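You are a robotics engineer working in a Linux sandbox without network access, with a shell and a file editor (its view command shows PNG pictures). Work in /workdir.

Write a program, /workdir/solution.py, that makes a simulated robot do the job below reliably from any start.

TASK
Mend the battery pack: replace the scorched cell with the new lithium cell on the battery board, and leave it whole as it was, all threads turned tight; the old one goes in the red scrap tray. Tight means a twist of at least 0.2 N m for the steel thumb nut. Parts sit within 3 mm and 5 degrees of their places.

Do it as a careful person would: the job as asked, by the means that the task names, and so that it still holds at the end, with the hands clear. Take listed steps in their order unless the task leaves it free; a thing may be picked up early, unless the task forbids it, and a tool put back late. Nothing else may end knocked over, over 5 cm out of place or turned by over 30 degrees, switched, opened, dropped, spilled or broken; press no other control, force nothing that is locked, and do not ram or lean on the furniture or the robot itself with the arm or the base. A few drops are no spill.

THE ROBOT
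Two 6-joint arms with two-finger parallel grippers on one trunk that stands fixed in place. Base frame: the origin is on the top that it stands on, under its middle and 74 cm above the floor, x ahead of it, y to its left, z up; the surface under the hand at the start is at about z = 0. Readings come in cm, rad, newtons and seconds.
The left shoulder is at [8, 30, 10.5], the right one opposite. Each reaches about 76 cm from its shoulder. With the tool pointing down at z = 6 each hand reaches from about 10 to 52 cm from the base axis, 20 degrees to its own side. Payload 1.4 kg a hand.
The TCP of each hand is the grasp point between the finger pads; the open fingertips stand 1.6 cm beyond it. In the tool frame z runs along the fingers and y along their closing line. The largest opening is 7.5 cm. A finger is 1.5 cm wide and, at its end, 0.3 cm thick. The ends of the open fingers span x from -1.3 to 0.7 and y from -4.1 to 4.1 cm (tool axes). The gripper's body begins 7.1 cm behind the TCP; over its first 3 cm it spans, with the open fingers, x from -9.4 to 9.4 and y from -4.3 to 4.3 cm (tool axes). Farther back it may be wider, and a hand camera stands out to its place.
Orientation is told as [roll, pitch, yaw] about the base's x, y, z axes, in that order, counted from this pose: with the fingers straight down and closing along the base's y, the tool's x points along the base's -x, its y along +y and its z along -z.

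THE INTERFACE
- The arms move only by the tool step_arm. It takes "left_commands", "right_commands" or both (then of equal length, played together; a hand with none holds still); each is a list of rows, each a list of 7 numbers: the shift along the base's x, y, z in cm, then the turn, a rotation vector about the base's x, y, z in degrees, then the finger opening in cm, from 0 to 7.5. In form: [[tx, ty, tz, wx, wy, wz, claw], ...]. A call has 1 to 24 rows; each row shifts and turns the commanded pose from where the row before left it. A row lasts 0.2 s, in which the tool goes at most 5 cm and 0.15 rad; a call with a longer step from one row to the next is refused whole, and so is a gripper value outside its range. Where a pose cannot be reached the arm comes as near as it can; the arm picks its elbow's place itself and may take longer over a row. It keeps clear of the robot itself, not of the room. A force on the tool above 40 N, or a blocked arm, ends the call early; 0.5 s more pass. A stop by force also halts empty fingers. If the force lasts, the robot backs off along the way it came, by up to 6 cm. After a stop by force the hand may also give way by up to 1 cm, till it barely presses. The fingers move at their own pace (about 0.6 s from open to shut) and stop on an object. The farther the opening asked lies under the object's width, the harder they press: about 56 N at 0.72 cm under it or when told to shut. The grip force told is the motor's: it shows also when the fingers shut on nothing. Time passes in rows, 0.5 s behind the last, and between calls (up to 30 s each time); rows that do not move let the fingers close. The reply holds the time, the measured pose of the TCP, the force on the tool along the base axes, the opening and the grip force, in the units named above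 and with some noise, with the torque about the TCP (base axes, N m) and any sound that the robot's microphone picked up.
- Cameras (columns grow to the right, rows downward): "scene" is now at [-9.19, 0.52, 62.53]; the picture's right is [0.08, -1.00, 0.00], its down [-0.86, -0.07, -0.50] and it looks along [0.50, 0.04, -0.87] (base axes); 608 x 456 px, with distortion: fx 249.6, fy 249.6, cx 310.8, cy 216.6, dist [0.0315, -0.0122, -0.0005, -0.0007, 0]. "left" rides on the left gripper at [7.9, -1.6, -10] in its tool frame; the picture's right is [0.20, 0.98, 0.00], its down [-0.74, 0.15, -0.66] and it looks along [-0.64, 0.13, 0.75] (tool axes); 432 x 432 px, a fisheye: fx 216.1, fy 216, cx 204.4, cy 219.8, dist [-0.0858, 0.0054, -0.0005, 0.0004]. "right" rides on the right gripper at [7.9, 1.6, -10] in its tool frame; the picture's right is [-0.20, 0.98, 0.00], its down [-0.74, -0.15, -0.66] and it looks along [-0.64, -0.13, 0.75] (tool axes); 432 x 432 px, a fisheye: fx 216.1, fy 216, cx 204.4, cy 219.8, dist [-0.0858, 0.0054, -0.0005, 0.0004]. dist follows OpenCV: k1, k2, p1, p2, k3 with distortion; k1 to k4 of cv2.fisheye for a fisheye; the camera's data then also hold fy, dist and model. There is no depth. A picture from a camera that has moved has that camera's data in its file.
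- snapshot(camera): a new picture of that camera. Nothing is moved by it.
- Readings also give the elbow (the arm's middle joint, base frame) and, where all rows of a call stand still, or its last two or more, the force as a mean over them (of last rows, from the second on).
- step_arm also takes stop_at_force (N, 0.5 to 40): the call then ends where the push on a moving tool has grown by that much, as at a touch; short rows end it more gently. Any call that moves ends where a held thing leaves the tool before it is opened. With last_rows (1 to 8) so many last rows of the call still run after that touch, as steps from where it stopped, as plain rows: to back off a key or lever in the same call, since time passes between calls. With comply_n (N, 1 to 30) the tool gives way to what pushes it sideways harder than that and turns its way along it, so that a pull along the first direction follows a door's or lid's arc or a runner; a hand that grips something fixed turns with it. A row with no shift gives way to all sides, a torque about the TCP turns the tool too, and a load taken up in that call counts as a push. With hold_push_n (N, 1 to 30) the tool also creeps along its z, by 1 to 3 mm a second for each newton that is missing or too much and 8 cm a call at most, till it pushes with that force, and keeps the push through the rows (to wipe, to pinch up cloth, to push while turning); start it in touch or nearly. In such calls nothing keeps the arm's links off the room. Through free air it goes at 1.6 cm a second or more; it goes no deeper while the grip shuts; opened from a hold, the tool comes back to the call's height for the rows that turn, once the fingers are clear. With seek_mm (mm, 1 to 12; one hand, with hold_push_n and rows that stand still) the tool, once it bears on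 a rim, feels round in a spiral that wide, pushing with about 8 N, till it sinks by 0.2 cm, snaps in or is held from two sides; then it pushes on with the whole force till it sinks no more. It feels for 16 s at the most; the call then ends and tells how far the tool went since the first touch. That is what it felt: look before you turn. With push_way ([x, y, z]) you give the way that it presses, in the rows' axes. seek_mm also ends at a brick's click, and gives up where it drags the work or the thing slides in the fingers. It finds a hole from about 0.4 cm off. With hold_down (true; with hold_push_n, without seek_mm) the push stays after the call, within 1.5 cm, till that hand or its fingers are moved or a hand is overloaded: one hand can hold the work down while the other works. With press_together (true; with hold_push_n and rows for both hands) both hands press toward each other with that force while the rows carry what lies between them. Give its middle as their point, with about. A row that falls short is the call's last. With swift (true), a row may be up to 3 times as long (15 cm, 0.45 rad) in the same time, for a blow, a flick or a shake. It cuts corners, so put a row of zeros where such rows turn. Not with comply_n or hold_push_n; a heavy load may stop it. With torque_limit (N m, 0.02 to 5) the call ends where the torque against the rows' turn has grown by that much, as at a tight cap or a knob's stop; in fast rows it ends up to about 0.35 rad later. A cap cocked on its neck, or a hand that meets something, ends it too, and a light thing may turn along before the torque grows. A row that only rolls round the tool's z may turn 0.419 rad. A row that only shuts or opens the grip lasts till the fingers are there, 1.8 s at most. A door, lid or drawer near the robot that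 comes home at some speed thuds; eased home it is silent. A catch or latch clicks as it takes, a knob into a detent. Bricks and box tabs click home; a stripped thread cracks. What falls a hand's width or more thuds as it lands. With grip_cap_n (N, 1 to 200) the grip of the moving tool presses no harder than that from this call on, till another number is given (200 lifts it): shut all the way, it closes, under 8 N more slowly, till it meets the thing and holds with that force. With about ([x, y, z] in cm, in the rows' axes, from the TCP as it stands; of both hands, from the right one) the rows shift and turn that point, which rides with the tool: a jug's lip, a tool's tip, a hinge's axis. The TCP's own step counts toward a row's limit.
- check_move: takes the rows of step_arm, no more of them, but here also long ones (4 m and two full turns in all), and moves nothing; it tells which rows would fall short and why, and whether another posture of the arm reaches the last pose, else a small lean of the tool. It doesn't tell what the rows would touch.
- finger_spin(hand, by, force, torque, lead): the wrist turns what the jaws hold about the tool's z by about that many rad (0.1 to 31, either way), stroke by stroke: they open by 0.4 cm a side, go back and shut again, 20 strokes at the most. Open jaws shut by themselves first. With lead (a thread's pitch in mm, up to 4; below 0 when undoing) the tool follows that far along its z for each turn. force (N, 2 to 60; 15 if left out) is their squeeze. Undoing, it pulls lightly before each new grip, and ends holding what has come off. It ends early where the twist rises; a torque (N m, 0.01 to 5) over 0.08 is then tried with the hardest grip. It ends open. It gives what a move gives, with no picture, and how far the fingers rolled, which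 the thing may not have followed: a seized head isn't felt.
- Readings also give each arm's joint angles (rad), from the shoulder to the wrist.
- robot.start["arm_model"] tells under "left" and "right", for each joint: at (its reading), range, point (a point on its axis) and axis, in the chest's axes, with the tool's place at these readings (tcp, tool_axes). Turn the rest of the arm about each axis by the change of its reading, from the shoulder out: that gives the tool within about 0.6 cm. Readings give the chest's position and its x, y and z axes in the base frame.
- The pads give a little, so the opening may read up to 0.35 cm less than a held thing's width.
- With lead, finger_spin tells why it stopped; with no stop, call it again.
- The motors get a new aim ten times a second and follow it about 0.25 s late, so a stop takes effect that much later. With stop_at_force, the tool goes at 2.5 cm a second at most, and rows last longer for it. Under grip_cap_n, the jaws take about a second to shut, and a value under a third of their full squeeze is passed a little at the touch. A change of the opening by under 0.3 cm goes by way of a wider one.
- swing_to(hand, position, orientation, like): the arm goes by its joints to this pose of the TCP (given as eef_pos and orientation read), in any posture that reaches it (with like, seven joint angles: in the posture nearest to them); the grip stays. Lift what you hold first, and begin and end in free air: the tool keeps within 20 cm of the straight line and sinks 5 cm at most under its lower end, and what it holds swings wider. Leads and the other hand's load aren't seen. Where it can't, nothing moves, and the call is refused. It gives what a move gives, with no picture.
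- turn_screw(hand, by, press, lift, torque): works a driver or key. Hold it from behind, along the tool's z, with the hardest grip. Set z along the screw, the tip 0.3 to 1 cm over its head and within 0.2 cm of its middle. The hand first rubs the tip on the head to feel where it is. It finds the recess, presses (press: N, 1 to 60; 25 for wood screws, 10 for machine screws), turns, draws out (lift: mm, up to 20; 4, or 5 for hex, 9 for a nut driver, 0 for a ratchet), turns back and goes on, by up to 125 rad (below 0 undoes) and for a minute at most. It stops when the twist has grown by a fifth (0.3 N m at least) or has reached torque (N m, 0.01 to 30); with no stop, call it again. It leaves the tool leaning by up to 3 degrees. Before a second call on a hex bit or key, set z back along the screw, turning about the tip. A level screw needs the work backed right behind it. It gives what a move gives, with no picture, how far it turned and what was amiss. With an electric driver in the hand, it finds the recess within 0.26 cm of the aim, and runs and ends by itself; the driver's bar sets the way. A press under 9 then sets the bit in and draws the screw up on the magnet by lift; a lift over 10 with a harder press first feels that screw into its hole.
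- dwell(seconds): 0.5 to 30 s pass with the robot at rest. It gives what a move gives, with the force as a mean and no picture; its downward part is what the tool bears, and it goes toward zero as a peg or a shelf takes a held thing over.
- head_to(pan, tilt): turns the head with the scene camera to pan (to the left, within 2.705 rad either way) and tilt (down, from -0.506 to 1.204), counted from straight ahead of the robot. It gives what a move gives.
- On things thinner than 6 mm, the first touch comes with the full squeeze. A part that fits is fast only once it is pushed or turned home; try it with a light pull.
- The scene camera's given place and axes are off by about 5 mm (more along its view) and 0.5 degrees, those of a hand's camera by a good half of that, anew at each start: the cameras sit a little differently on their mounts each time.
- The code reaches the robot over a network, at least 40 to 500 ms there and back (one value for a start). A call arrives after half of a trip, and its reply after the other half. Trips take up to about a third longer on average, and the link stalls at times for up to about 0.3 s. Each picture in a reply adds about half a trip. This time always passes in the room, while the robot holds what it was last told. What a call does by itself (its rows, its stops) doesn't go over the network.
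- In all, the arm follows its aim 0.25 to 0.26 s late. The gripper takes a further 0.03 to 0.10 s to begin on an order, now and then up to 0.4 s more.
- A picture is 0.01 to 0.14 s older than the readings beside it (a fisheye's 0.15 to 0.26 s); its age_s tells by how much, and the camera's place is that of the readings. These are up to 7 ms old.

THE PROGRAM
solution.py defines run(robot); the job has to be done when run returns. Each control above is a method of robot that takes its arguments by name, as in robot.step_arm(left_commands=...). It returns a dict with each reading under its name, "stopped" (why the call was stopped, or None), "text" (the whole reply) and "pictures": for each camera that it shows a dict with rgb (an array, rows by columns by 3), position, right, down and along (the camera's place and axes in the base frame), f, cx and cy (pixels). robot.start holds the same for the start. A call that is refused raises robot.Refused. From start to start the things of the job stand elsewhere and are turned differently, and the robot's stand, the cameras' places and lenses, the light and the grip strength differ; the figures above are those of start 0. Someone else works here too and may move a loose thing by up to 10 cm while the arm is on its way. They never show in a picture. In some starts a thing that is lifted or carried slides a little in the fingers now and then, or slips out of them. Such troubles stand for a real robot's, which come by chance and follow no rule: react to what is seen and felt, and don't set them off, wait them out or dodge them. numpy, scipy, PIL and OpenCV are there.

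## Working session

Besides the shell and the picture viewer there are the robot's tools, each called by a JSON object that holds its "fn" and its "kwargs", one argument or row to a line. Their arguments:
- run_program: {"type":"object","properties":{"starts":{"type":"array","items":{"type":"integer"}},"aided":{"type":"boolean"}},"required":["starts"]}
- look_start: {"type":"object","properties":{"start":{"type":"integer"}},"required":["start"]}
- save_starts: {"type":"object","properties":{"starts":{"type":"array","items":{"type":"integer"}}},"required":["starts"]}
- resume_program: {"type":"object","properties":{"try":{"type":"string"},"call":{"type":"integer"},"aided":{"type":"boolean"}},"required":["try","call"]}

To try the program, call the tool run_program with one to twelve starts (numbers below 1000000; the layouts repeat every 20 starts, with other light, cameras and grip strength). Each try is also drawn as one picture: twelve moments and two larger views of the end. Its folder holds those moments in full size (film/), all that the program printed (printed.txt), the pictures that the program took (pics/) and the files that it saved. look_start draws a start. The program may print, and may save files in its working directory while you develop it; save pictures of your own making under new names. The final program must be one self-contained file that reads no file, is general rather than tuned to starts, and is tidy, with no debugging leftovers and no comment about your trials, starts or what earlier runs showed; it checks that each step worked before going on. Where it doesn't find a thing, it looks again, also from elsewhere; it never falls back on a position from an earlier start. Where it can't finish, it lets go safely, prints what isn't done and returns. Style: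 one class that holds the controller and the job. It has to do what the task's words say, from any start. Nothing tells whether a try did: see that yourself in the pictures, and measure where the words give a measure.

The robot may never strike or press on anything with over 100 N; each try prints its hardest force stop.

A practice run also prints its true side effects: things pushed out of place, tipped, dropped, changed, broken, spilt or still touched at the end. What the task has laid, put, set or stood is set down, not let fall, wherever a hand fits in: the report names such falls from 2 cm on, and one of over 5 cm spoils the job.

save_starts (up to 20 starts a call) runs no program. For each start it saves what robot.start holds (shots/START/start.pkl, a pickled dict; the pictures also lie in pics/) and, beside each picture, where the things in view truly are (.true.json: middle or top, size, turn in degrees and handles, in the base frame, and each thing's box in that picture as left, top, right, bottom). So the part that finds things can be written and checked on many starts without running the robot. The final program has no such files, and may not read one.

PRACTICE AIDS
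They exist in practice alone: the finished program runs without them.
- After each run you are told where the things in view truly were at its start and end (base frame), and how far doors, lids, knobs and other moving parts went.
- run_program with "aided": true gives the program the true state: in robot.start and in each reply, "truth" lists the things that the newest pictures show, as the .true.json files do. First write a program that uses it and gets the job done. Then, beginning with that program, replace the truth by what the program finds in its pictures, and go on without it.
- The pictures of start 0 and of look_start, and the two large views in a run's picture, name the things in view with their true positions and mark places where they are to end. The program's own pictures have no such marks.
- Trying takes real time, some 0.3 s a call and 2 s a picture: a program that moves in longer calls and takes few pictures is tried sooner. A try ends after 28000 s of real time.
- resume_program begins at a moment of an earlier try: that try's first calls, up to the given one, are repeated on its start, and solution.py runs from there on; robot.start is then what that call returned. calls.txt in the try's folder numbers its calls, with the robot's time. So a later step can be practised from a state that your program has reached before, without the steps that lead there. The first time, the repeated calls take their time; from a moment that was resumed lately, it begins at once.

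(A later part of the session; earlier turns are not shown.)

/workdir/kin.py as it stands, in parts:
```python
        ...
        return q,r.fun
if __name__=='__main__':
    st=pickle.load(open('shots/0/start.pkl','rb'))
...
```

{"fn": "run_program", "kwargs": {
  "starts": [0],
  "aided": true
}}

```text
start 0: the program ran to its end; ended at 51 s after 47 calls; force stops 0; side effects: none; picture: runs/003_start0/film.png
truly, at the start (base frame, cm): lithium cell middle [32.0, 5.6, 5.5], turned -90.0 degrees; lithium cell middle [32.0, 3.2, 5.5], turned -90.0 degrees; lithium cell middle [36.6, -10.3, 4.3], turned -96.0 degrees; lithium cell middle [32.0, -1.6, 5.5], turned -90.0 degrees; contact bar middle [32.0, 2.0, 9.2], turned -90.0 degrees; steel thumb nut middle [32.0, 8.8, 10.4], turned -90.0 degrees; steel thumb nut middle [32.0, -4.8, 10.4], turned -90.0 degrees; scorched cell middle [32.0, 0.8, 5.5], turned -90.0 degrees; scrap top [33.0, 26.0, 1.4], turned -90.0 degrees; red scrap tray middle [33.0, 26.0, 2.4], turned -90.0 degrees; cell holder middle [32.0, 2.0, 5.8], turned -90.0 degrees; battery board middle [35.0, 2.0, 1.3], turned -90.0 degrees; battery leaflet middle [65.9, -2.0, 13.3], turned -92.0 degrees
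truly, at the end (base frame, cm): lithium cell middle [32.0, 5.6, 5.5], turned -90.0 degrees; lithium cell middle [32.0, 3.2, 5.5], turned -90.0 degrees; lithium cell middle [36.6, -10.3, 4.3], turned -96.0 degrees; lithium cell middle [32.0, -1.6, 5.5], turned -90.0 degrees; contact bar middle [32.0, 2.0, 9.2], turned -90.0 degrees; steel thumb nut middle [32.0, 8.8, 10.4], turned -90.0 degrees; steel thumb nut middle [32.0, -4.8, 10.4], turned -90.0 degrees; scorched cell middle [32.0, 0.8, 5.5], turned -90.0 degrees; scrap top [33.0, 26.0, 1.4], turned -90.0 degrees; red scrap tray middle [33.0, 26.0, 2.4], turned -90.0 degrees; cell holder middle [32.0, 2.0, 5.8], turned -90.0 degrees; battery board middle [35.0, 2.0, 1.3], turned -90.0 degrees; battery leaflet middle [65.9, -2.0, 13.3], turned -92.0 degrees
1.68, 22.1] [  7.7 -17.7  27.1] [-1.2, -1.9, -3.3] [0.843, 0.517, 0.0, 0.766, 1.522, 1.555, 0.351] [ 0.959  0.499  0.     0.809  1.503  1.594 -0.615] None 3.98 True
move [35. -2. 15.] [ -0.6 -30.   45.2] -> [34.91, -2.11, 14.24] [ 24.2 -14.8 -17.2] [1.6, 1.7, 0.8] [0.663, 0.147, 0.0, 1.667, 0.838, 1.527, 0.916] [ 0.77   0.188  0.     1.561  0.869  1.572 -0.016] None 3.98 False
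move [ 32. -22.  15.] [ 0.  0. 90.] -> [31.74, -21.74, 14.91] [ 0.5 -0.5 29.6] [-0.9, -0.6, 0.9] [0.333, 0.155, 0.0, 1.56, 1.419, 1.56, -0.183] [ 0.445  0.064  0.     1.661  1.417  1.571 -1.126] None 3.98 False
move [ 32. -22.  15.] [0. 0. 0.] -> [32.05, -21.87, 14.75] [ -0.4   0.5 -58.9] [1.5, 0.8, 1.1] [0.15, 0.066, 0.0, 1.67, 1.415, 1.566, 1.178] [0.257 0.165 0.    1.547 1.429 1.571 0.257] None 3.98 False
taken dict_keys(['stopped', 'text', 'taken', 'truth', 'pictures'])
move [34. 26. 14.] [0. 0. 0.] -> [34.42, 26.05, 13.92] [-0.7  0.3 -0.2] [1.8, 0.0, 0.6] [0.113, 0.227, 0.0, 1.517, 1.401, 1.559, 0.11] [0.123 0.209 0.    1.534 1.398 1.571 0.123] None 7.51 False
move [32.   8.8 17. ] [-2.5 -3.1  0.1] -> [31.85, 8.98, 17.13] [-3.2 -3.4 -0.2] [-1.5, 2.0, -1.1] [0.602, 0.323, 0.0, 1.257, 1.482, 1.559, 0.597] [0.606 0.342 0.    1.236 1.494 1.565 0.607] None 4.01 False
move [32.   8.8 14. ] [0. 0. 0.] -> [32.01, 8.92, 14.65] [-0.8 -0.3 -0.3] [0.5, -0.1, 0.8] [0.604, 0.379, 0.0, 1.288, 1.463, 1.562, 0.597] [0.609 0.39  0.    1.298 1.454 1.571 0.609] None 3.0 False
move [32.   8.8 14. ] [  0.   0. -45.] -> [31.91, 9.04, 14.15] [ -0.3  -0.4 -43.9] [-1.5, 0.7, -1.2] [0.688, 0.414, 0.0, 1.257, 1.464, 1.566, -0.079] [ 0.696  0.428  0.     1.244  1.47   1.571 -0.09 ] None 2.01 False
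move [32.   8.8 14. ] [  0.   0. -90.] -> [32.12, 8.79, 13.61] [ -0.9   0.4 -88.9] [1.8, -1.4, 1.3] [0.771, 0.386, 0.0, 1.321, 1.452, 1.566, -0.782] [ 0.777  0.365  0.     1.332  1.445  1.571 -0.793] None 1.03 False
move [32.  4. 14.] [  0.7  -0.7 -90. ] -> [32.02, 4.19, 14.0] [  0.6  -1.1 -90.6] [-1.3, 2.6, -1.6] [0.859, 0.492, 0.0, 1.143, 1.484, 1.566, -0.723] [ 0.864  0.505  0.     1.128  1.491  1.572 -0.707] None 0.0 False
move [32.  2. 14.] [-1.5 -1.4  0. ] -> [31.8, 1.64, 13.5] [-0.9 -0.5 -1.3] [1.6, -1.9, 1.4] [0.752, 0.574, 0.0, 1.042, 1.508, 1.566, 0.731] [0.743 0.55  0.    1.057 1.5   1.568 0.743] None 4.02 False
move [32. 22. 15.] [0. 0. 0.] -> [32.25, 21.81, 14.76] [0.  0.6 0.5] [3.3, -0.6, 1.9] [0.258, 0.185, 0.0, 1.536, 1.431, 1.569, 0.267] [0.257 0.165 0.    1.547 1.429 1.571 0.257] None 4.02 False
```

```bash
cd /workdir; cat runs/003_start0/printed.txt | cut -c1-250 | head -14; cat > mont.py <<'EOF'
import sys,glob,cv2,numpy as np
def mont(files,out,cols=4,scale=1.0,rot=True,crop=None):
    ims=[]
    for f in files:
        im=cv2.imread(f)
        if crop: im=im[crop[1]:crop[3],crop[0]:crop[2]]
        if 'scene' in f: im=cv2.resize(im,(432,432) if not crop else im.shape[1::-1])
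        elif rot: im=im[::-1,::-1]
        im=cv2.resize(im,None,fx=scale,fy=scale,interpolation=cv2.INTER_CUBIC).copy()
        cv2.putText(im,f.split('/')[-1][:-4],(3,14),0,0.5,(0,255,255),1)
        ims.append(im)
    while len(ims)%cols: ims.append(np.zeros_like(ims[0]))
    cv2.imwrite(out,np.vstack([np.hstack(ims[i:i+cols]) for i in range(0,len(ims),cols)]))
if __name__=='__main__':
    mont(sys.argv[4:],sys.argv[1],int(sys.argv[2]),float(sys.argv[3]))
EOF
ls runs/003_start0/pics/*.png | wc -l; python3 mont.py v/m.png 4 1 $(ls runs/003_start0/pics/*_right.png | tail -n +2 | head -12)  $(ls runs/003_start0/pics/*_left.png | sed -n '3,6p')
```

```text
move [ 34. -20.  14.] [0. 0. 0.] -> [34.39, -19.92, 13.66] [0.4 0.8 0.3] [2.5, 0.6, 1.3] [0.293, 0.284, 0.0, 1.457, 1.41, 1.56, 0.288] [0.299 0.259 0.    1.472 1.41  1.571 0.299] None 7.49 False
move [ 32. -18.  11.] [0. 0. 0.] -> [32.06, -17.94, 10.69] [0.1 1.2 0.2] [1.5, 0.6, 0.1] [0.374, 0.232, 0.0, 1.642, 1.288, 1.562, 0.37] [0.376 0.21  0.    1.653 1.279 1.571 0.376] None 7.49 False
move [ 32. -18.  18.] [ 1.3 -2.7 -0. ] -> [32.12, -17.96, 17.02] [ 1.1 -1.3  0.2] [0.6, -0.9, -0.8] [0.372, 0.206, 0.0, 1.414, 1.494, 1.56, 0.368] [0.374 0.185 0.    1.396 1.509 1.568 0.374] None 6.0 False
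move [32.  -4.8 17. ] [ 4.2 -4.3 -0.2] -> [31.56, -5.14, 17.09] [ 4.3 -3.8  0.4] [-2.4, -1.6, -1.9] [0.686, 0.396, 0.0, 1.157, 1.489, 1.553, 0.677] [0.688 0.413 0.    1.135 1.489 1.562 0.689] None 3.99 False
move [32.  -4.8 14. ] [0. 0. 0.] -> [31.87, -4.86, 14.1] [0.8 0.  0.4] [-1.4, -0.5, -1.2] [0.689, 0.485, 0.0, 1.155, 1.492, 1.56, 0.682] [0.692 0.499 0.    1.139 1.504 1.571 0.692] None 2.98 False
move [32.  -4.8 14. ] [-0. -1. 45.] -> [31.89, -4.96, 14.19] [ 0.5 -1.3 43.8] [-0.4, -1.3, -0.4] [0.764, 0.52, 0.0, 1.094, 1.503, 1.562, 0.0] [ 0.771  0.534  0.     1.082  1.508  1.571 -0.014] None 2.02 False
move [32.  -4.8 14. ] [ 0.  0. 90.] -> [32.2, -4.6, 13.61] [ 0.6 -0.1 88.7] [1.5, 0.7, 1.3] [0.843, 0.515, 0.0, 1.129, 1.503, 1.562, -0.705] [ 0.85   0.495  0.     1.145  1.502  1.571 -0.721] None 1.0 False
move [32.  0. 14.] [-2.6 -3.  90.1] -> [31.78, -0.28, 14.32] [-2.1 -3.6 90.4] [-1.8, -2.8, -1.3] [0.92, 0.581, 0.0, 0.991, 1.497, 1.562, -0.656] [ 0.925  0.601  0.     0.974  1.498  1.576 -0.646] None 0.0 False
move [32.  2. 14.] [ 0.7 -7.  45. ] -> [31.5, 1.87, 14.43] [ 1.1 -7.1 46.1] [-1.6, -2.1, -1.3] [0.883, 0.654, 0.0, 0.86, 1.503, 1.56, 0.079] [0.878 0.675 0.    0.844 1.501 1.569 0.093] None 3.98 False
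move [32.  2. 14.] [ 3.9 -3.2 -0.1] -> [31.86, 2.31, 13.36] [ 3.3 -2.5  0.9] [2.2, 2.8, 1.2] [0.815, 0.656, 0.0, 0.911, 1.503, 1.562, 0.799] [0.808 0.634 0.    0.92  1.501 1.564 0.809] None 3.98 False
move [32.  2. 22.] [ 14.2 -11.2  -1.4] -> [31.88, 2.13, 21.13] [ 12.8 -10.8  -0.6] [-0.2, -1.0, -2.0] [0.81, 0.497, 0.0, 0.85, 1.503, 1.553, 0.801] [0.8   0.487 0.    0.834 1.508 1.544 0.805] None 3.98 False
move [32.  2. 22.] [-12.3 -14.6  91.6] -> [31.89, 1.68, 22.1] [  7.7 -17.7  27.1] [-1.2, -1.9, -3.3] [0.843, 0.517, 0.0, 0.766, 1.522, 1.555, 0.351] [ 0.959  0.499  0.     0.809  1.503  1.594 -0.615] None 3.98 True
move [35. -2. 15.] [ -0.6 -30.   45.2] -> [34.91, -2.11, 14.24] [ 24.2 -14.8 -17.2] [1.6, 1.7, 0.8] [0.663, 0.147, 0.0, 1.667, 0.838, 1.527, 0.916] [ 0.77   0.188  0.     1.561  0.869  1.572 -0.016] None 3.98 False
move [ 32. -22.  15.] [ 0.  0. 90.] -> [31.74, -21.74, 14.91] [ 0.5 -0.5 29.6] [-0.9, -0.6, 0.9] [0.333, 0.155, 0.0, 1.56, 1.419, 1.56, -0.183] [ 0.445  0.064  0.     1.661  1.417  1.571 -1.126] None 3.98 False
27
```

View /workdir/v/m.png

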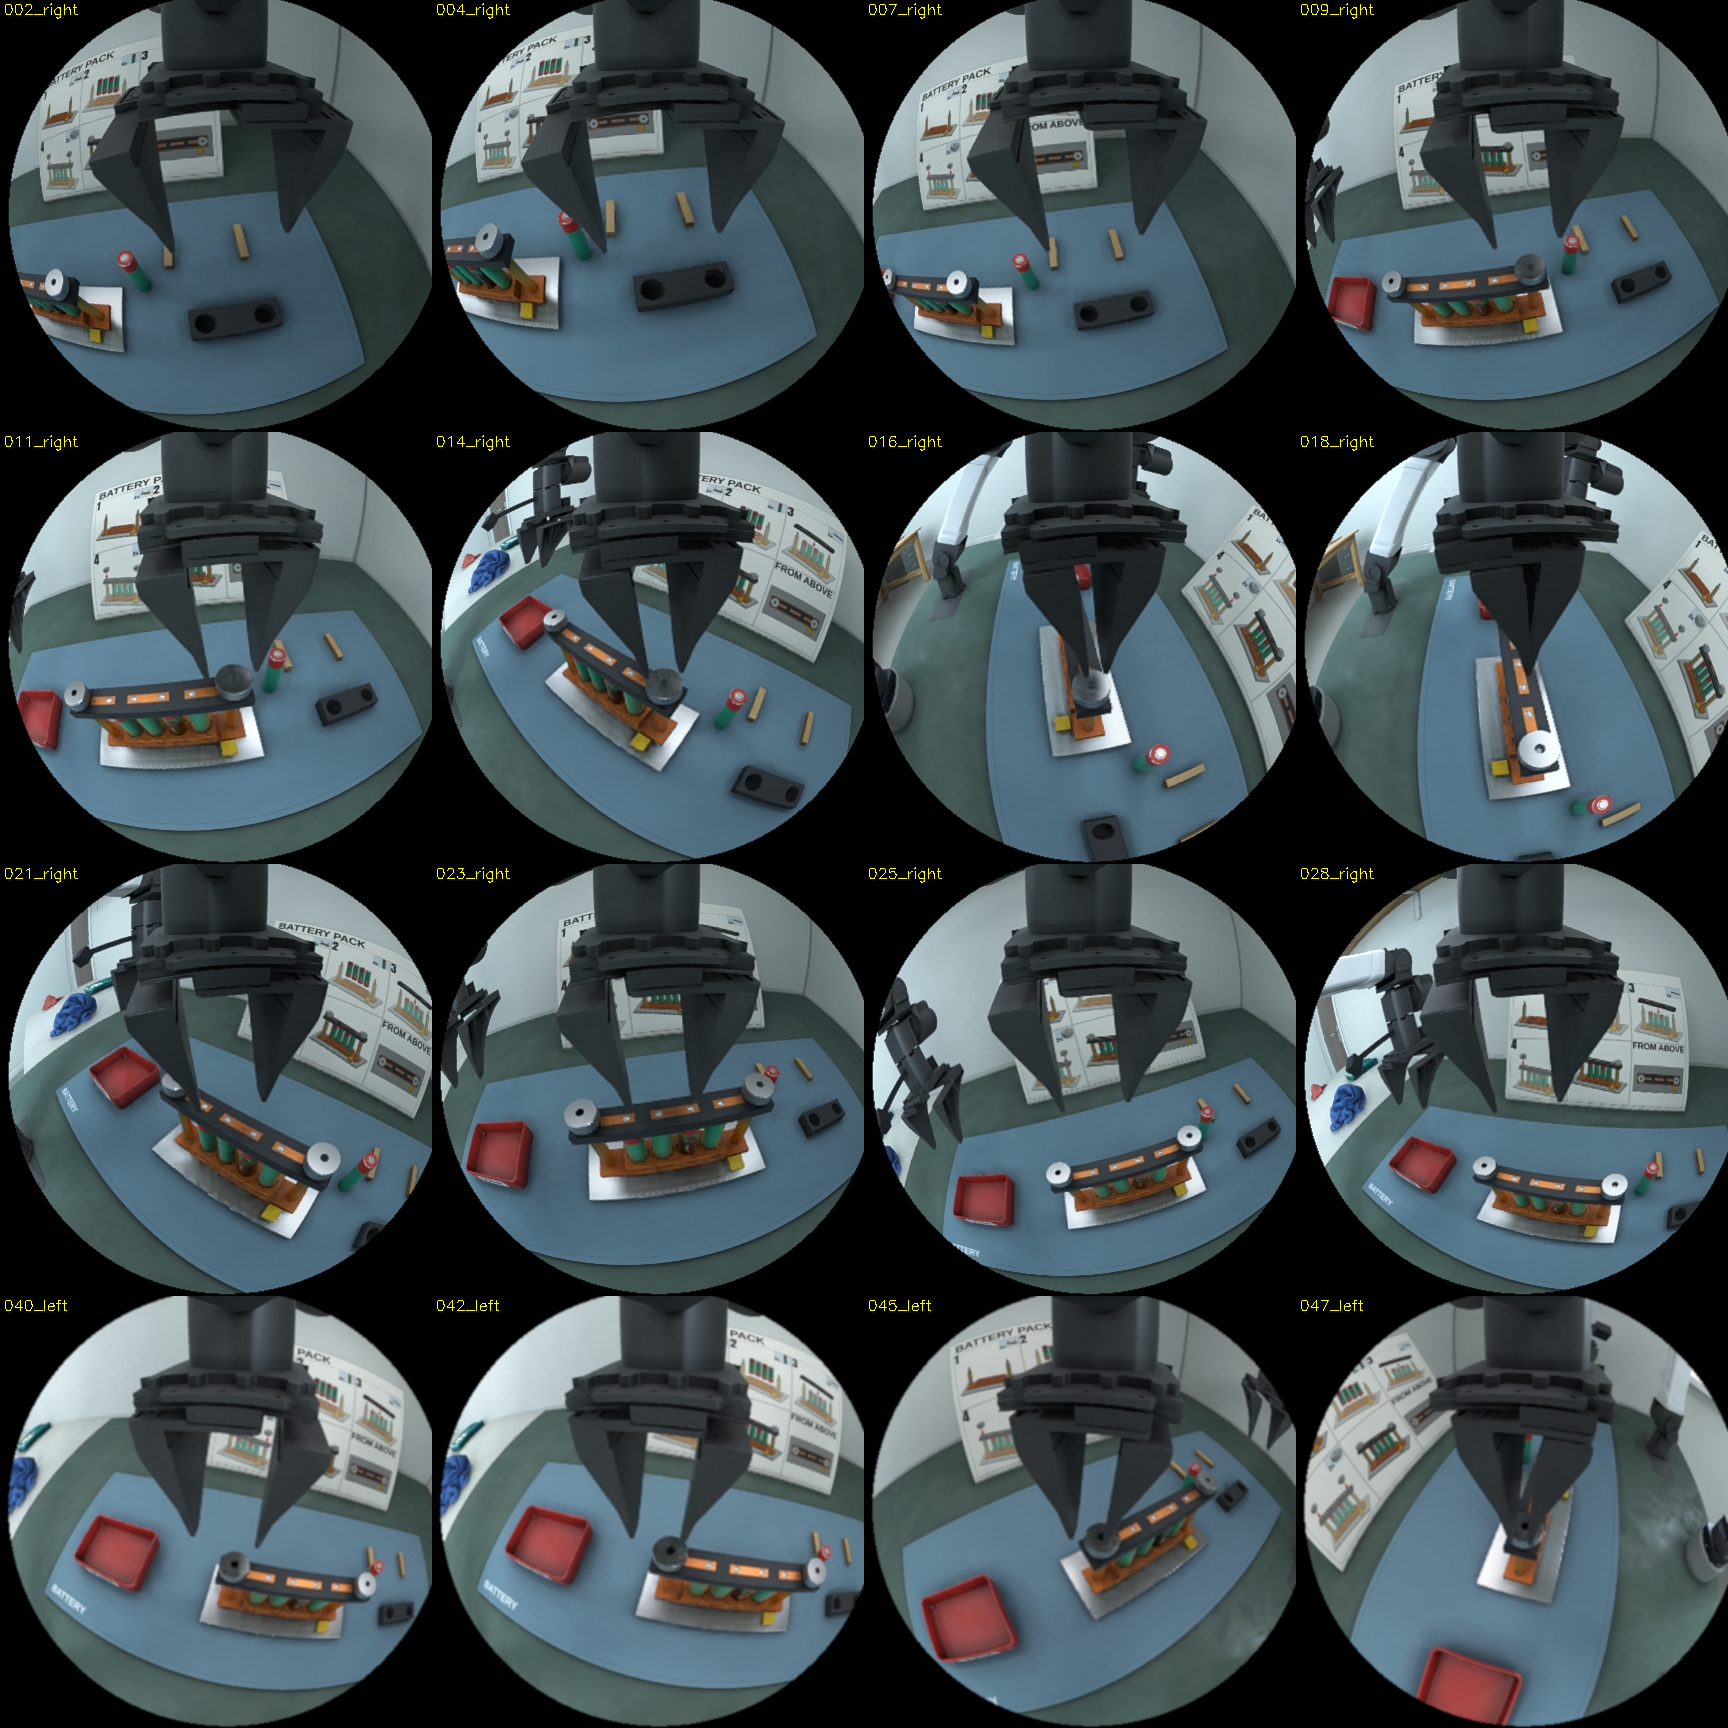

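View /workdir/runs/003_start0/film.png

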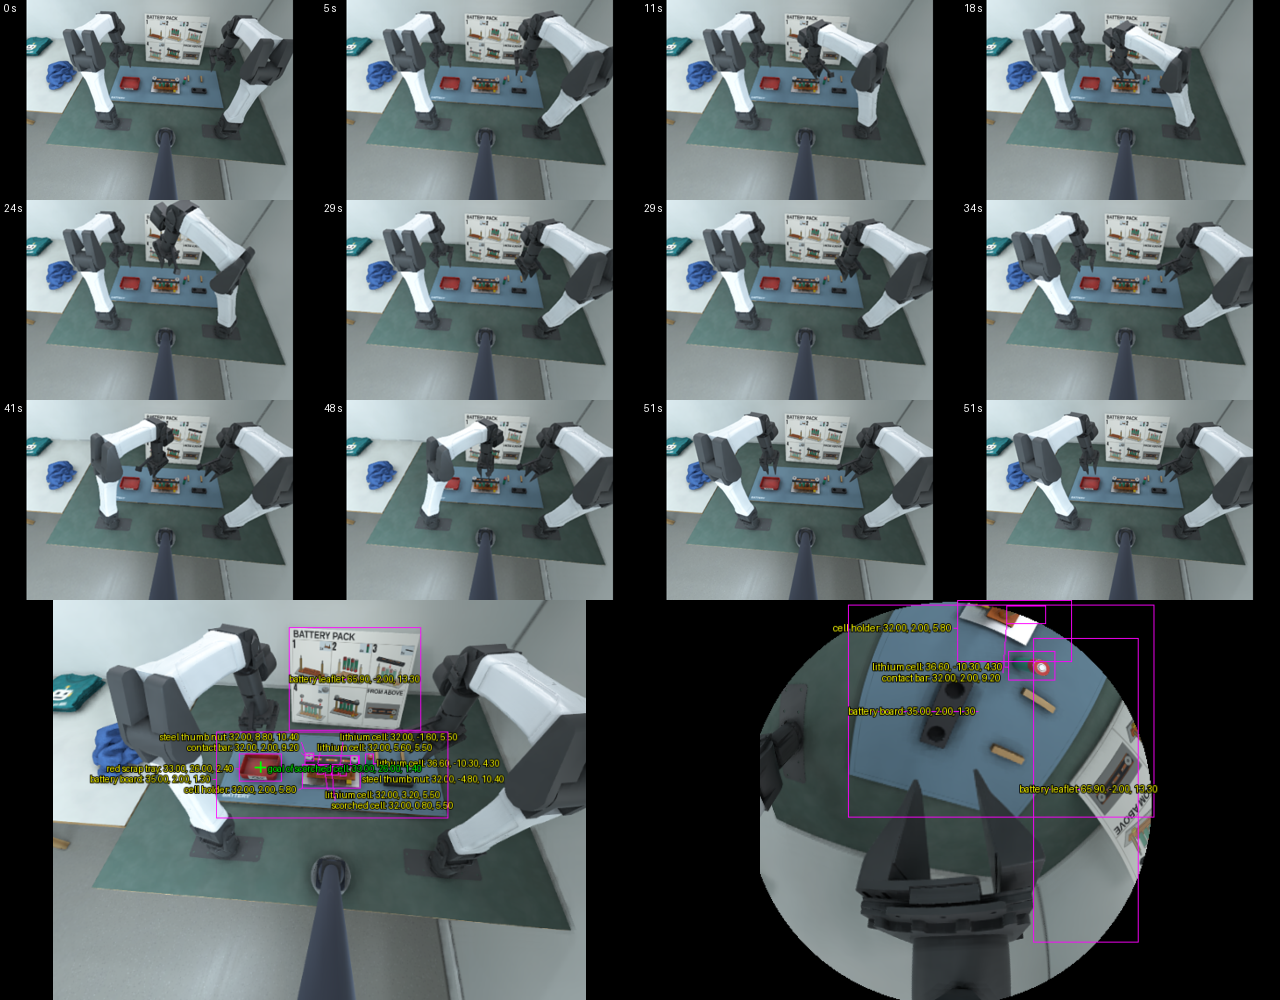

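```bash
cd /workdir; cat > zoom.py <<'EOF'
import sys,cv2,numpy as np
# zoom.py out scale file x0 y0 x1 y1 ...   (coordinates in the upright picture)
out=sys.argv[1]; sc=float(sys.argv[2]); a=sys.argv[3:]
ims=[]
for i in range(0,len(a),5):
    im=cv2.imread(a[i])
    if 'scene' not in a[i] and 'film' not in a[i]: im=im[::-1,::-1]
    x0,y0,x1,y1=map(int,a[i+1:i+5])
    c=im[y0:y1,x0:x1]
    c=(255*(c/255.)**0.7).astype(np.uint8)
    ims.append(cv2.resize(c,None,fx=sc,fy=sc,interpolation=cv2.INTER_CUBIC))
H=max(i.shape[0] for i in ims)
cv2.imwrite(out,np.hstack([np.pad(i,((0,H-i.shape[0]),(0,4),(0,0))) for i in ims]))
EOF
P=runs/003_start0/pics; python3 zoom.py v/z.png 6 $P/023_right.png 120 190 360 350;  python3 zoom.py v/z2.png 6 $P/018_right.png 170 200 290 380 $P/004_right.png 0 200 140 350
```

```text
(no output)
```

View /workdir/v/z.png

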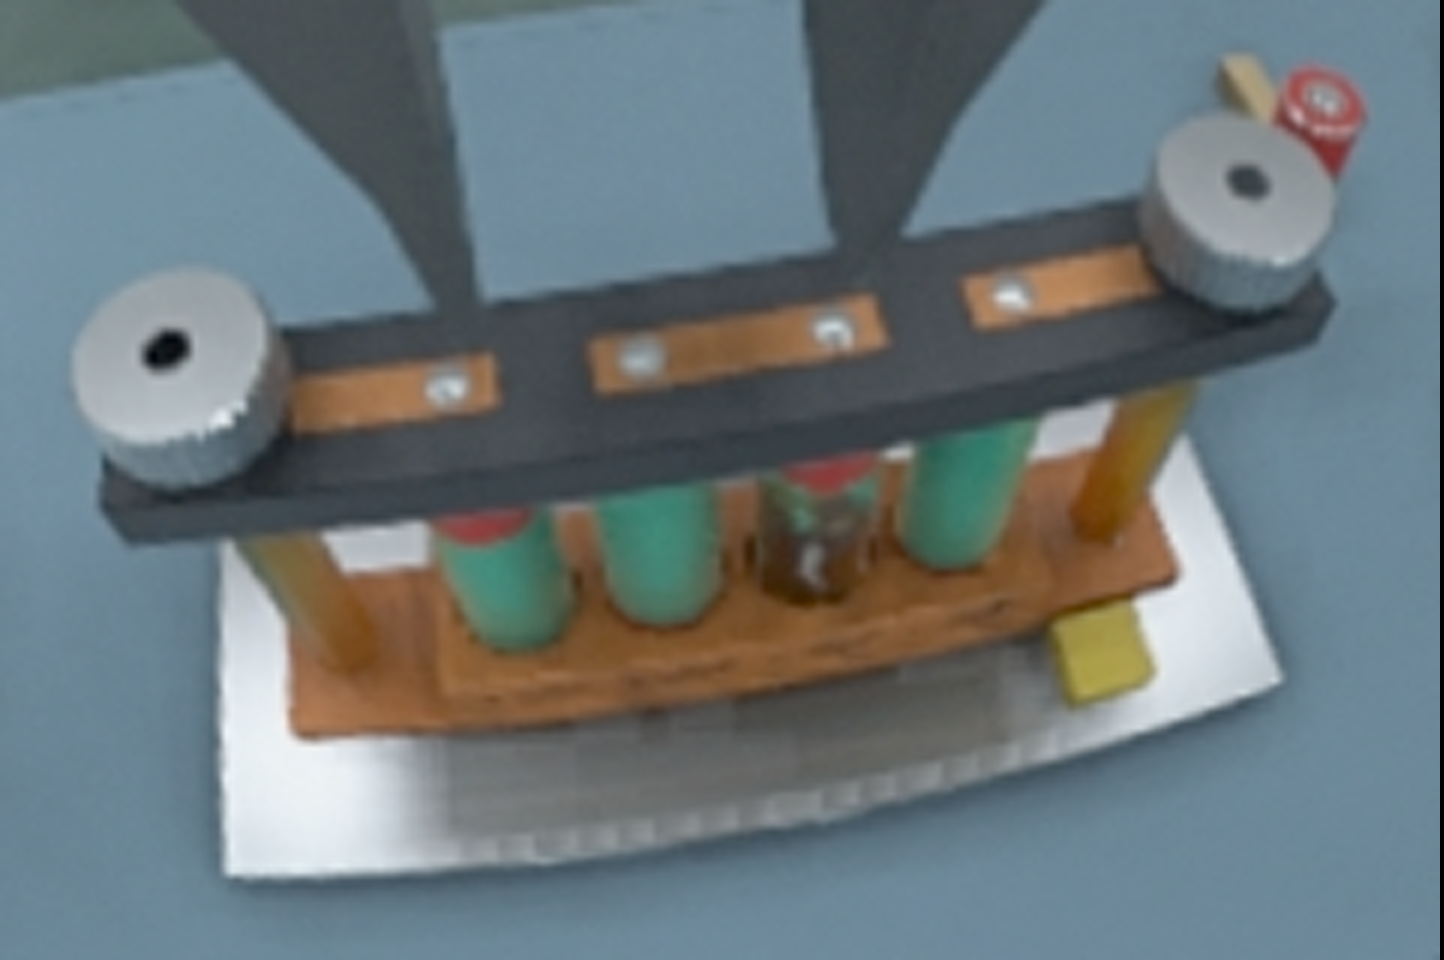

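View /workdir/v/z2.png

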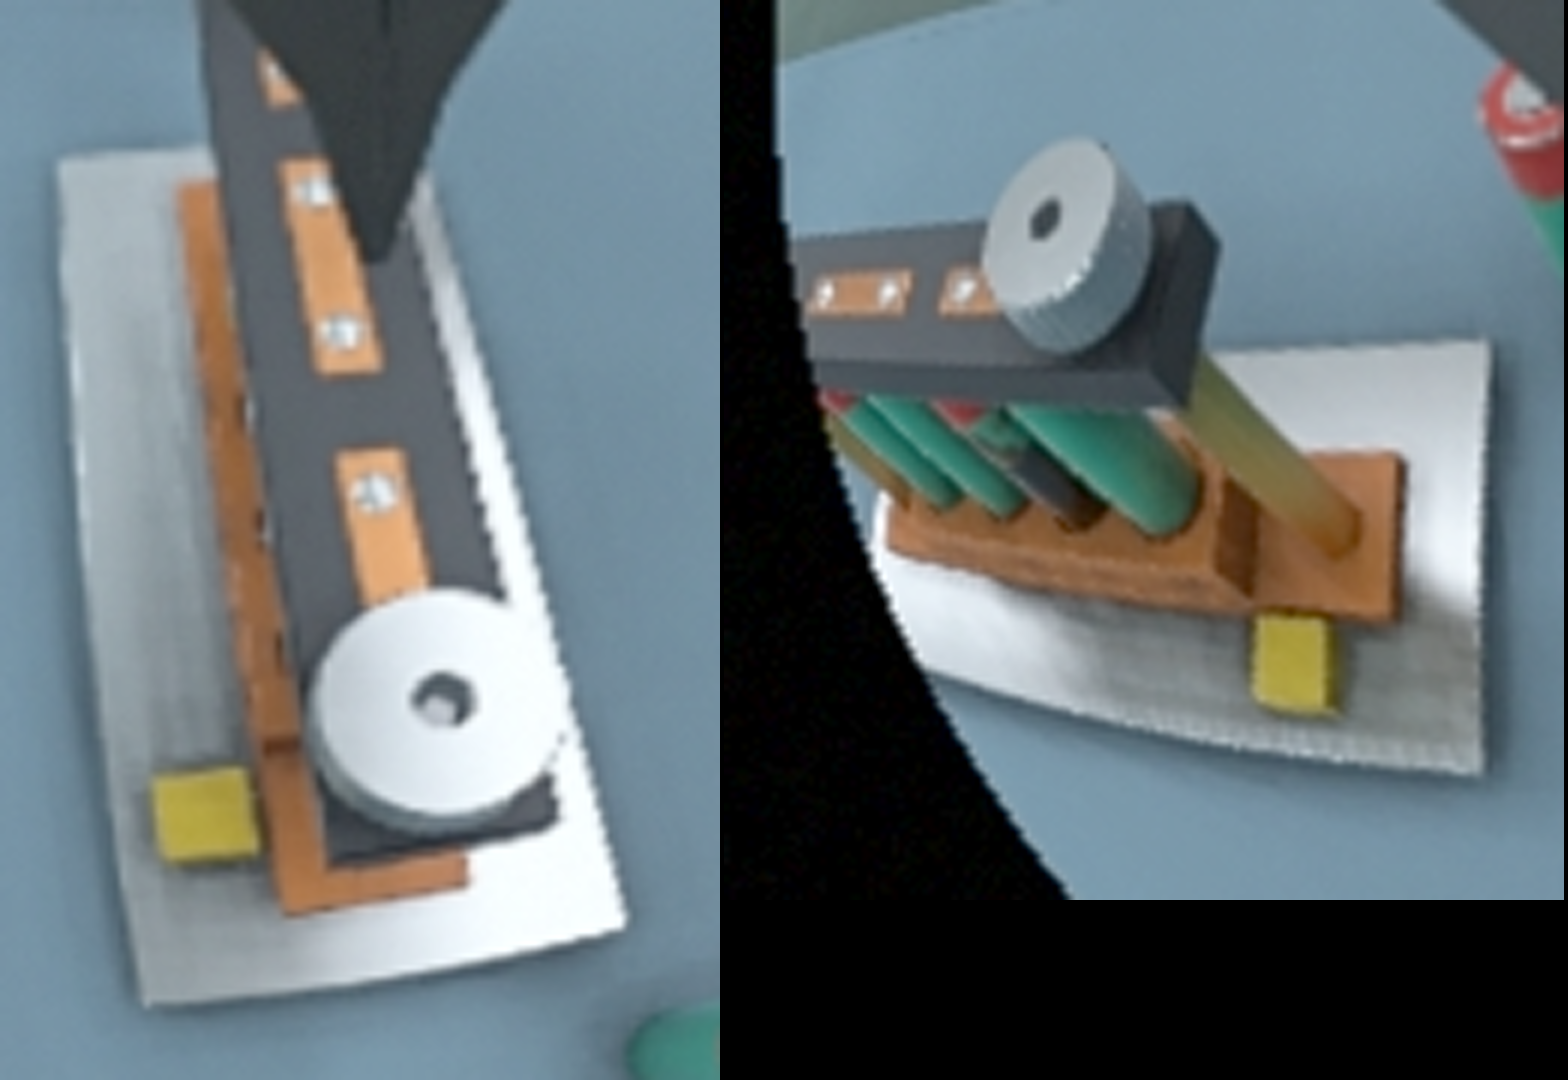

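```bash
cd /workdir; mkdir -p dev; cat > dev/cam.py <<'EOF'
import numpy as np, cv2, pickle
from scipy.spatial.transform import Rotation as Rot
R0=np.diag([-1.,1.,-1.])
def project(pic,Pc):
    x,y,z=Pc[...,0],Pc[...,1],Pc[...,2]
    k=pic['dist']
    if pic['model']=='fisheye':
        r=np.hypot(x,y)+1e-12; t=np.arctan2(r,z); t2=t*t
        s=t*(1+t2*(k[0]+t2*(k[1]+t2*(k[2]+t2*k[3]))))/r
        u,v=x*s,y*s
    else:
        a,b=x/z,y/z; r2=a*a+b*b; g=1+r2*(k[0]+r2*(k[1]+r2*k[4]))
        u=a*g+2*k[2]*a*b+k[3]*(r2+2*a*a); v=b*g+k[2]*(r2+2*b*b)+2*k[3]*a*b
    return np.stack([pic['f']*u+pic['cx'],pic['fy']*v+pic['cy']],-1)
def unproject(pic,uv):
    uv=np.asarray(uv,float); a=(uv[...,0]-pic['cx'])/pic['f']; b=(uv[...,1]-pic['cy'])/pic['fy']; k=pic['dist']
    r=np.hypot(a,b)+1e-12; t=r.copy()
    for _ in range(20):
        t2=t*t; t=r/(1+t2*(k[0]+t2*(k[1]+t2*(k[2]+t2*k[3]))))
    return np.stack([a/r*np.sin(t),b/r*np.sin(t),np.cos(t)],-1)
def campose(pic):
    M=np.array([pic['right'],pic['down'],pic['along']]).T
    U,_,V=np.linalg.svd(M); return U@V,np.array(pic['position'],float)
def ortho(pic,R,t,z,x0,x1,y0,y1,ppc=20):
    X,Y=np.meshgrid(np.arange(x1,x0,-1/ppc),np.arange(y1,y0,-1/ppc),indexing='ij')
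    P=np.stack([X,Y,np.full_like(X,z)],-1)
    uv=project(pic,(P-t)@R).astype(np.float32)
    return cv2.remap(pic['rgb'][:,:,::-1].copy(),uv[...,0],uv[...,1],cv2.INTER_CUBIC)
EOF
cat > dev/t1.py <<'EOF'
import sys; sys.path.insert(0,'/workdir/dev')
from cam import *
log=pickle.load(open('/workdir/runs/003_start0/log.pkl','rb'))
ims=[]
for i in (1,4,6,9,17,19):
    h,r0,r=log[i]; pic=r['pictures'][h]; R,t=campose(pic); t=t-[32,2,0]
    Rt=Rot.from_euler('xyz',r0[h+'_orientation']).as_matrix()@R0
    print(h,Rt.T@(np.array(pic['position'])-r0[h+'_eef_pos']),Rot.from_matrix(Rt.T@R).as_rotvec())
    im=pic['rgb'][:,:,::-1].copy()
    def poly(P):
        P=np.array(P,float)
        for a,b in zip(P,np.roll(P,1,0)):
            Q=a+(b-a)*np.linspace(0,1,60)[:,None]
            for u in project(pic,(Q-t)@R): cv2.circle(im,(int(u[0]),int(u[1])),0,(0,255,255),-1)
    poly([[-12,-36,1],[-12,36,1],[18,36,1],[18,-36,1]])
    poly([[-4.2,-9.5,1.2],[-4.2,9.5,1.2],[4.2,9.5,1.2],[4.2,-9.5,1.2]])
    poly([[-1.3,-8.2,9.7],[-1.3,8.2,9.7],[1.3,8.2,9.7],[1.3,-8.2,9.7]])
    ims.append(im[::-1,::-1])
cv2.imwrite('/workdir/v/m.png',np.vstack([np.hstack(ims[:3]),np.hstack(ims[3:])]))
EOF
python3 dev/t1.py
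```

```text
right [ 7.82653096  1.60280548 -9.97466931] [-0.51360095 -0.63385313  1.68990716]
right [ 7.82000825  1.5949081  -9.99865187] [-0.51402998 -0.63355315  1.68966184]
right [ 7.92553959  1.57935143 -9.99910352] [-0.51281277 -0.63110123  1.68902544]
right [  7.82959706   1.57755899 -10.01956174] [-0.51304596 -0.63333523  1.69118272]
left [ 7.88335183 -1.66728036 -9.81716049] [-0.59862174 -0.49020289  1.30355758]
left [ 7.83814216 -1.62189245 -9.84068556] [-0.59930077 -0.48840966  1.30528844]
```

View /workdir/v/m.png

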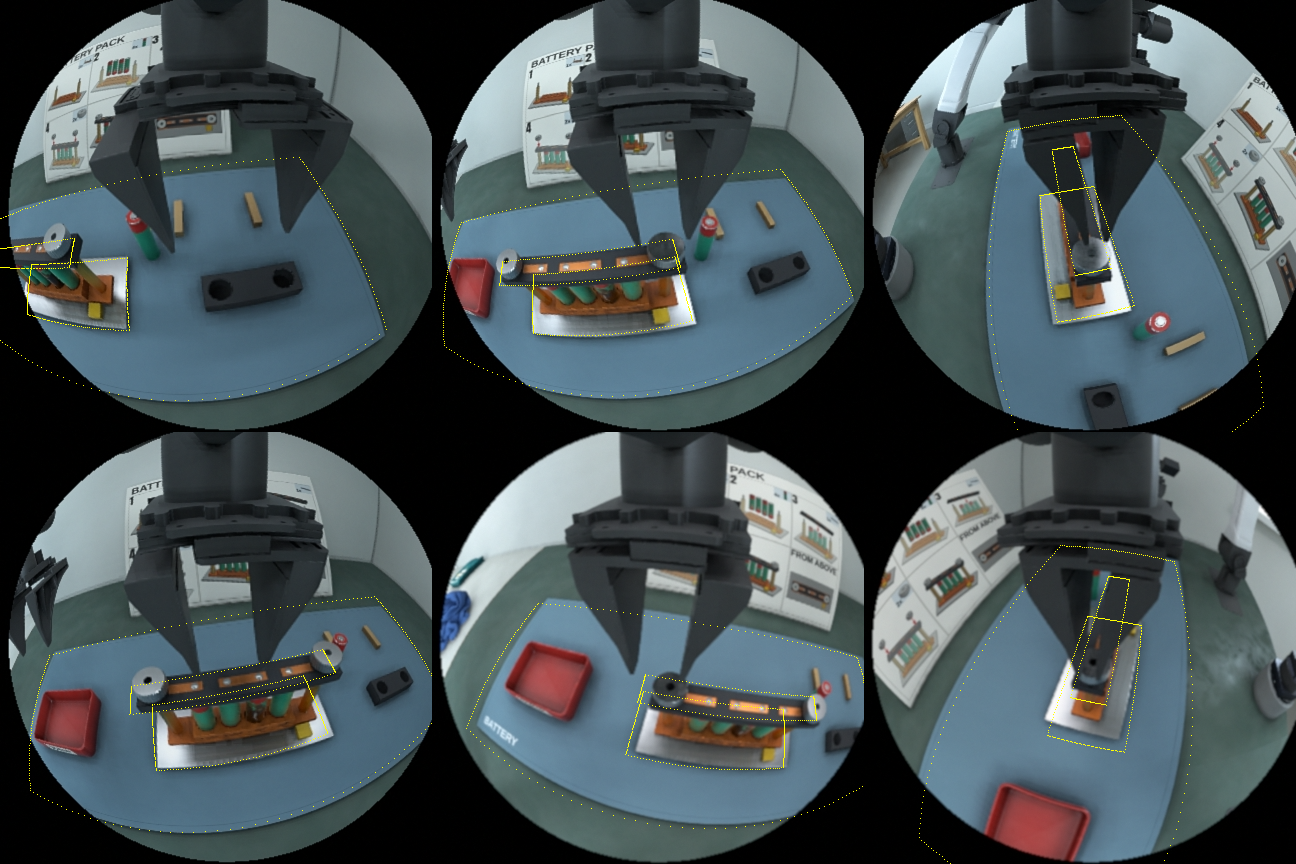

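```bash
cd /workdir; cat > dev/t2.py <<'EOF'
import sys; sys.path.insert(0,'/workdir/dev')
from cam import *
from scipy.optimize import least_squares
log=pickle.load(open('/workdir/runs/003_start0/log.pkl','rb'))
def rect(x0,x1,y0,y1,z,step,sign):
    P=[];N=[];T=[]
    for a,b,n in(((x0,y0),(x0,y1),(-1,0)),((x1,y0),(x1,y1),(1,0)),((x0,y0),(x1,y0),(0,-1)),((x0,y1),(x1,y1),(0,1))):
        a=np.array(a,float);b=np.array(b,float);L=np.linalg.norm(b-a);k=int(L/step)
        for s in (np.arange(k)+.5)/k:
            P.append([*(a+(b-a)*s),z]);N.append([n[0]*sign,n[1]*sign,0]);T.append([*((b-a)/L),0])
    return np.array(P),np.array(N,float),np.array(T)
P,N,T=[np.vstack(x) for x in zip(rect(-12,18,-36,36,1,1.0,1),rect(-4.2,4.2,-9.5,9.5,1.2,0.5,-1))]
def fit(pic,R,t):
    im=cv2.GaussianBlur(pic['rgb'].astype(np.float32),(0,0),0.7)
    L=np.log(im+8); 
    uv=project(pic,(np.array([[x,y,1] for x in range(-9,16,2) for y in range(-33,34,3)])-t)@R).astype(int)
    ok=(np.hypot(*(uv-216).T)<200); c=L[uv[ok,1],uv[ok,0]]
    c=np.stack([c[:,2]-c[:,0],c[:,2]-c[:,1]],-1); c=np.median(c[c[:,0]>np.percentile(c[:,0],55)],0)
    d=np.hypot(L[...,2]-L[...,0]-c[0],2*(L[...,2]-L[...,1]-c[1]))
    blue=1/(1+np.exp((d-0.2)/0.04))
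    for rng in (18,12,6,3,2,2):
        u=project(pic,(P-t)@R); tn=project(pic,(P+.05*T-t)@R)-u; n=tn[:,::-1]*[1,-1]; n/=np.linalg.norm(n,axis=1)[:,None]
        n*=np.sign(((project(pic,(P+.05*N-t)@R)-u)*n).sum(1))[:,None]
        s=np.arange(-rng-2,rng+2.1,.5); q=(u[:,None]+s[None,:,None]*n[:,None]).astype(np.float32)
        b=cv2.remap(blue,q[...,0],q[...,1],cv2.INTER_LINEAR); col=cv2.remap(im,q[...,0],q[...,1],cv2.INTER_LINEAR)
        g=(b[:,:-8]-b[:,8:]); gc=np.linalg.norm(col[:,5:-3]-col[:,3:-5],axis=2)
        sc=np.where(g>.4,gc*(1 if rng<4 else 0)+g,0); j=np.clip(sc.argmax(1),1,sc.shape[1]-2); i=np.arange(len(j))
        a_,b_,c_=gc[i,j-1],gc[i,j],gc[i,j+1]
        off=s[4:-4][j]+np.clip(.25*(a_-c_)/(a_-2*b_+c_-1e-6),-.5,.5)
        ok=(sc.max(1)>.4)&(np.hypot(*(u-[pic['cx'],pic['cy']]).T)<200)&(np.hypot(*(u-216).T)<210)
        m=u+off[:,None]*n
        def f(x):
            RR=R@Rot.from_rotvec(x[:3]).as_matrix()
            return np.r_[((project(pic,(P[ok]-t-x[3:])@RR)-m[ok])*n[ok]).sum(1),x[3:]*.3]
        r=least_squares(f,np.zeros(6),loss='cauchy',f_scale=rng/5)
        R=R@Rot.from_rotvec(r.x[:3]).as_matrix(); t=t+r.x[3:]
    return R,t,ok.sum(),np.median(abs(r.fun))
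out=[]
for i,(h,r0,r) in enumerate(log[:-1]):
    pic=r['pictures'][h]; R,t=campose(pic); t=t-[32,2,0]
    R2,t2,n,e=fit(pic,R,t)
    pt=np.array(r0[h+'_eef_pos'])-[32,2,0]
    print(i,h,n,round(e,2),np.degrees(Rot.from_matrix(R2@R.T).as_rotvec()).round(2),(t2-t).round(2),(R2@R.T@(pt-t)+t2-pt).round(2),np.round(r0[h+'_joint angles'],2))
    out.append((pic,R2,t2))
pickle.dump(out,open('/workdir/dev/poses.pkl','wb'))
EOF
python3 dev/t2.py
```

```text
0 right 129 0.16 [-1.3  -2.94  1.73] [-0.82  0.24 -0.32] [-0.27  0.26  0.12] [0.29 0.28 0.   1.46 1.41 1.56 0.29]
1 right 147 0.19 [-1.29 -2.81  1.74] [-0.75  0.19 -0.32] [-0.22  0.21  0.1 ] [0.37 0.23 0.   1.64 1.29 1.56 0.37]
2 right 168 0.13 [-1.17 -3.11  1.61] [-0.76  0.24 -0.39] [-0.2   0.28  0.09] [0.37 0.21 0.   1.41 1.49 1.56 0.37]
3 right 194 0.13 [-1.14 -3.57  1.62] [-1.04  0.53 -0.61] [-0.44  0.59 -0.05] [0.69 0.4  0.   1.16 1.49 1.55 0.68]
4 right 180 0.17 [-0.98 -3.45  1.53] [-0.9   0.58 -0.58] [-0.28  0.63 -0.07] [0.69 0.48 0.   1.16 1.49 1.56 0.68]
5 right 188 0.09 [-0.63 -3.01  1.33] [-0.66  0.48 -0.21] [-0.25  0.53  0.12] [0.76 0.52 0.   1.09 1.5  1.56 0.  ]
6 right 176 0.19 [-0.45 -2.47  1.4 ] [-0.42  0.52  0.22] [-0.18  0.49  0.23] [ 0.84  0.52  0.    1.13  1.5   1.56 -0.7 ]
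7 right 197 0.2 [-0.45 -2.91  1.81] [-0.55  0.51  0.15] [-0.35  0.5   0.19] [ 0.92  0.58  0.    0.99  1.5   1.56 -0.66]
8 right 166 0.15 [-0.61 -3.53  2.  ] [-0.96  0.58 -0.44] [-0.62  0.75 -0.04] [0.88 0.65 0.   0.86 1.5  1.56 0.08]
9 right 180 0.13 [-0.98 -3.67  2.18] [-1.18  0.66 -0.78] [-0.54  0.83 -0.22] [0.82 0.66 0.   0.91 1.5  1.56 0.8 ]
10 right 184 0.1 [-1.14 -3.98  1.47] [-1.32  0.74 -0.7 ] [-0.77  0.83 -0.03] [0.81 0.5  0.   0.85 1.5  1.55 0.8 ]
11 right 197 0.13 [-0.77 -3.22  0.23] [-0.92  0.8  -0.24] [-0.54  0.75  0.24] [0.84 0.52 0.   0.77 1.52 1.56 0.35]
12 right 155 0.08 [-1.77 -3.9   1.09] [-1.15  0.54 -0.67] [-0.66  0.53  0.07] [0.66 0.15 0.   1.67 0.84 1.53 0.92]
13 right 217 0.11 [-0.94 -3.18  1.64] [-0.84  0.34 -0.29] [-0.38  0.4   0.1 ] [ 0.33  0.16  0.    1.56  1.42  1.56 -0.18]
14 right 91 0.11 [-1.38 -2.45  2.42] [-0.91  0.28 -0.11] [-0.17  0.17  0.2 ] [0.15 0.07 0.   1.67 1.42 1.57 1.18]
15 left 140 0.11 [-1.02  2.32  2.15] [0.34 0.08 0.95] [-0.13  0.19  0.61] [0.11 0.23 0.   1.52 1.4  1.56 0.11]
16 left 200 0.11 [0.85 2.99 1.8 ] [0.5  0.4  0.89] [-0.04  0.8   0.48] [0.6  0.32 0.   1.26 1.48 1.56 0.6 ]
17 left 189 0.1 [0.93 3.11 2.12] [0.64 0.35 0.97] [0.04 0.8  0.58] [0.6  0.38 0.   1.29 1.46 1.56 0.6 ]
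18 left 211 0.12 [1.13 2.91 2.45] [0.3  0.46 0.96] [-0.03  0.94  0.54] [ 0.69  0.41  0.    1.26  1.46  1.57 -0.08]
19 left 171 0.17 [1.6  3.69 2.55] [0.47 0.9  0.74] [0.16 1.25 0.43] [ 0.77  0.39  0.    1.32  1.45  1.57 -0.78]
20 left 181 0.19 [1.76 2.84 2.12] [0.24 0.85 0.62] [0.04 1.21 0.3 ] [ 0.86  0.49  0.    1.14  1.48  1.57 -0.72]
21 left 186 0.09 [1.58 3.09 1.43] [0.56 0.47 0.75] [-0.01  0.94  0.38] [0.75 0.57 0.   1.04 1.51 1.57 0.73]
22 left 155 0.13 [-0.5   2.99  2.09] [0.56 0.05 1.03] [-0.04  0.23  0.62] [0.26 0.18 0.   1.54 1.43 1.57 0.27]/workdir/dev/t2.py:20: RuntimeWarning: overflow encountered in exp
  blue=1/(1+np.exp((d-0.2)/0.04))
```

```bash
cd /workdir; cat > dev/t3.py <<'EOF'
import sys; sys.path.insert(0,'/workdir/dev')
from cam import *
out=pickle.load(open('/workdir/dev/poses.pkl','rb'))
def view(i,z,x0,x1,y0,y1,ppc,src=out):
    pic,R,t=src[i]
    im=ortho(pic,R,t,z,x0,x1,y0,y1,ppc); im=(255*(im/255.)**0.7).astype(np.uint8)
    ov=im.copy()
    for x in range(int(np.ceil(x0)),int(x1)+1):
        v=int((x1-x)*ppc); cv2.line(ov,(0,v),(9999,v),(0,255,255),1); cv2.putText(im,str(x),(0,v),0,.4,(0,0,255))
    for y in range(int(np.ceil(y0)),int(y1)+1):
        u=int((y1-y)*ppc); cv2.line(ov,(u,0),(u,9999),(0,255,255),1); cv2.putText(im,str(y),(u,10),0,.4,(0,0,255))
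    im=cv2.addWeighted(im,.8,ov,.2,0); cv2.putText(im,'%d z=%.1f'%(i,z),(30,30),0,.6,(255,255,255),2)
    return im
if __name__=='__main__':
    a=[view(1,2.6,-5,3,-28,-14,50),view(13,2.6,-5,3,-28,-14,50)]
    b=[view(1,2.0,5,13,-28,-14,50),view(13,2.0,5,13,-28,-14,50)]
    c=[view(9,2.2,-5,3,-10,4,50),view(6,2.2,-5,3,-10,4,50)]
    d=[view(1,2.2,-5,3,-10,4,50),view(8,3.4,-5,3,-10,4,50)]
    cv2.imwrite('/workdir/v/m.png',np.vstack([np.hstack(x) for x in(a,b,c,d)]))
EOF
python3 dev/t3.py
```

```text
(no output)
```

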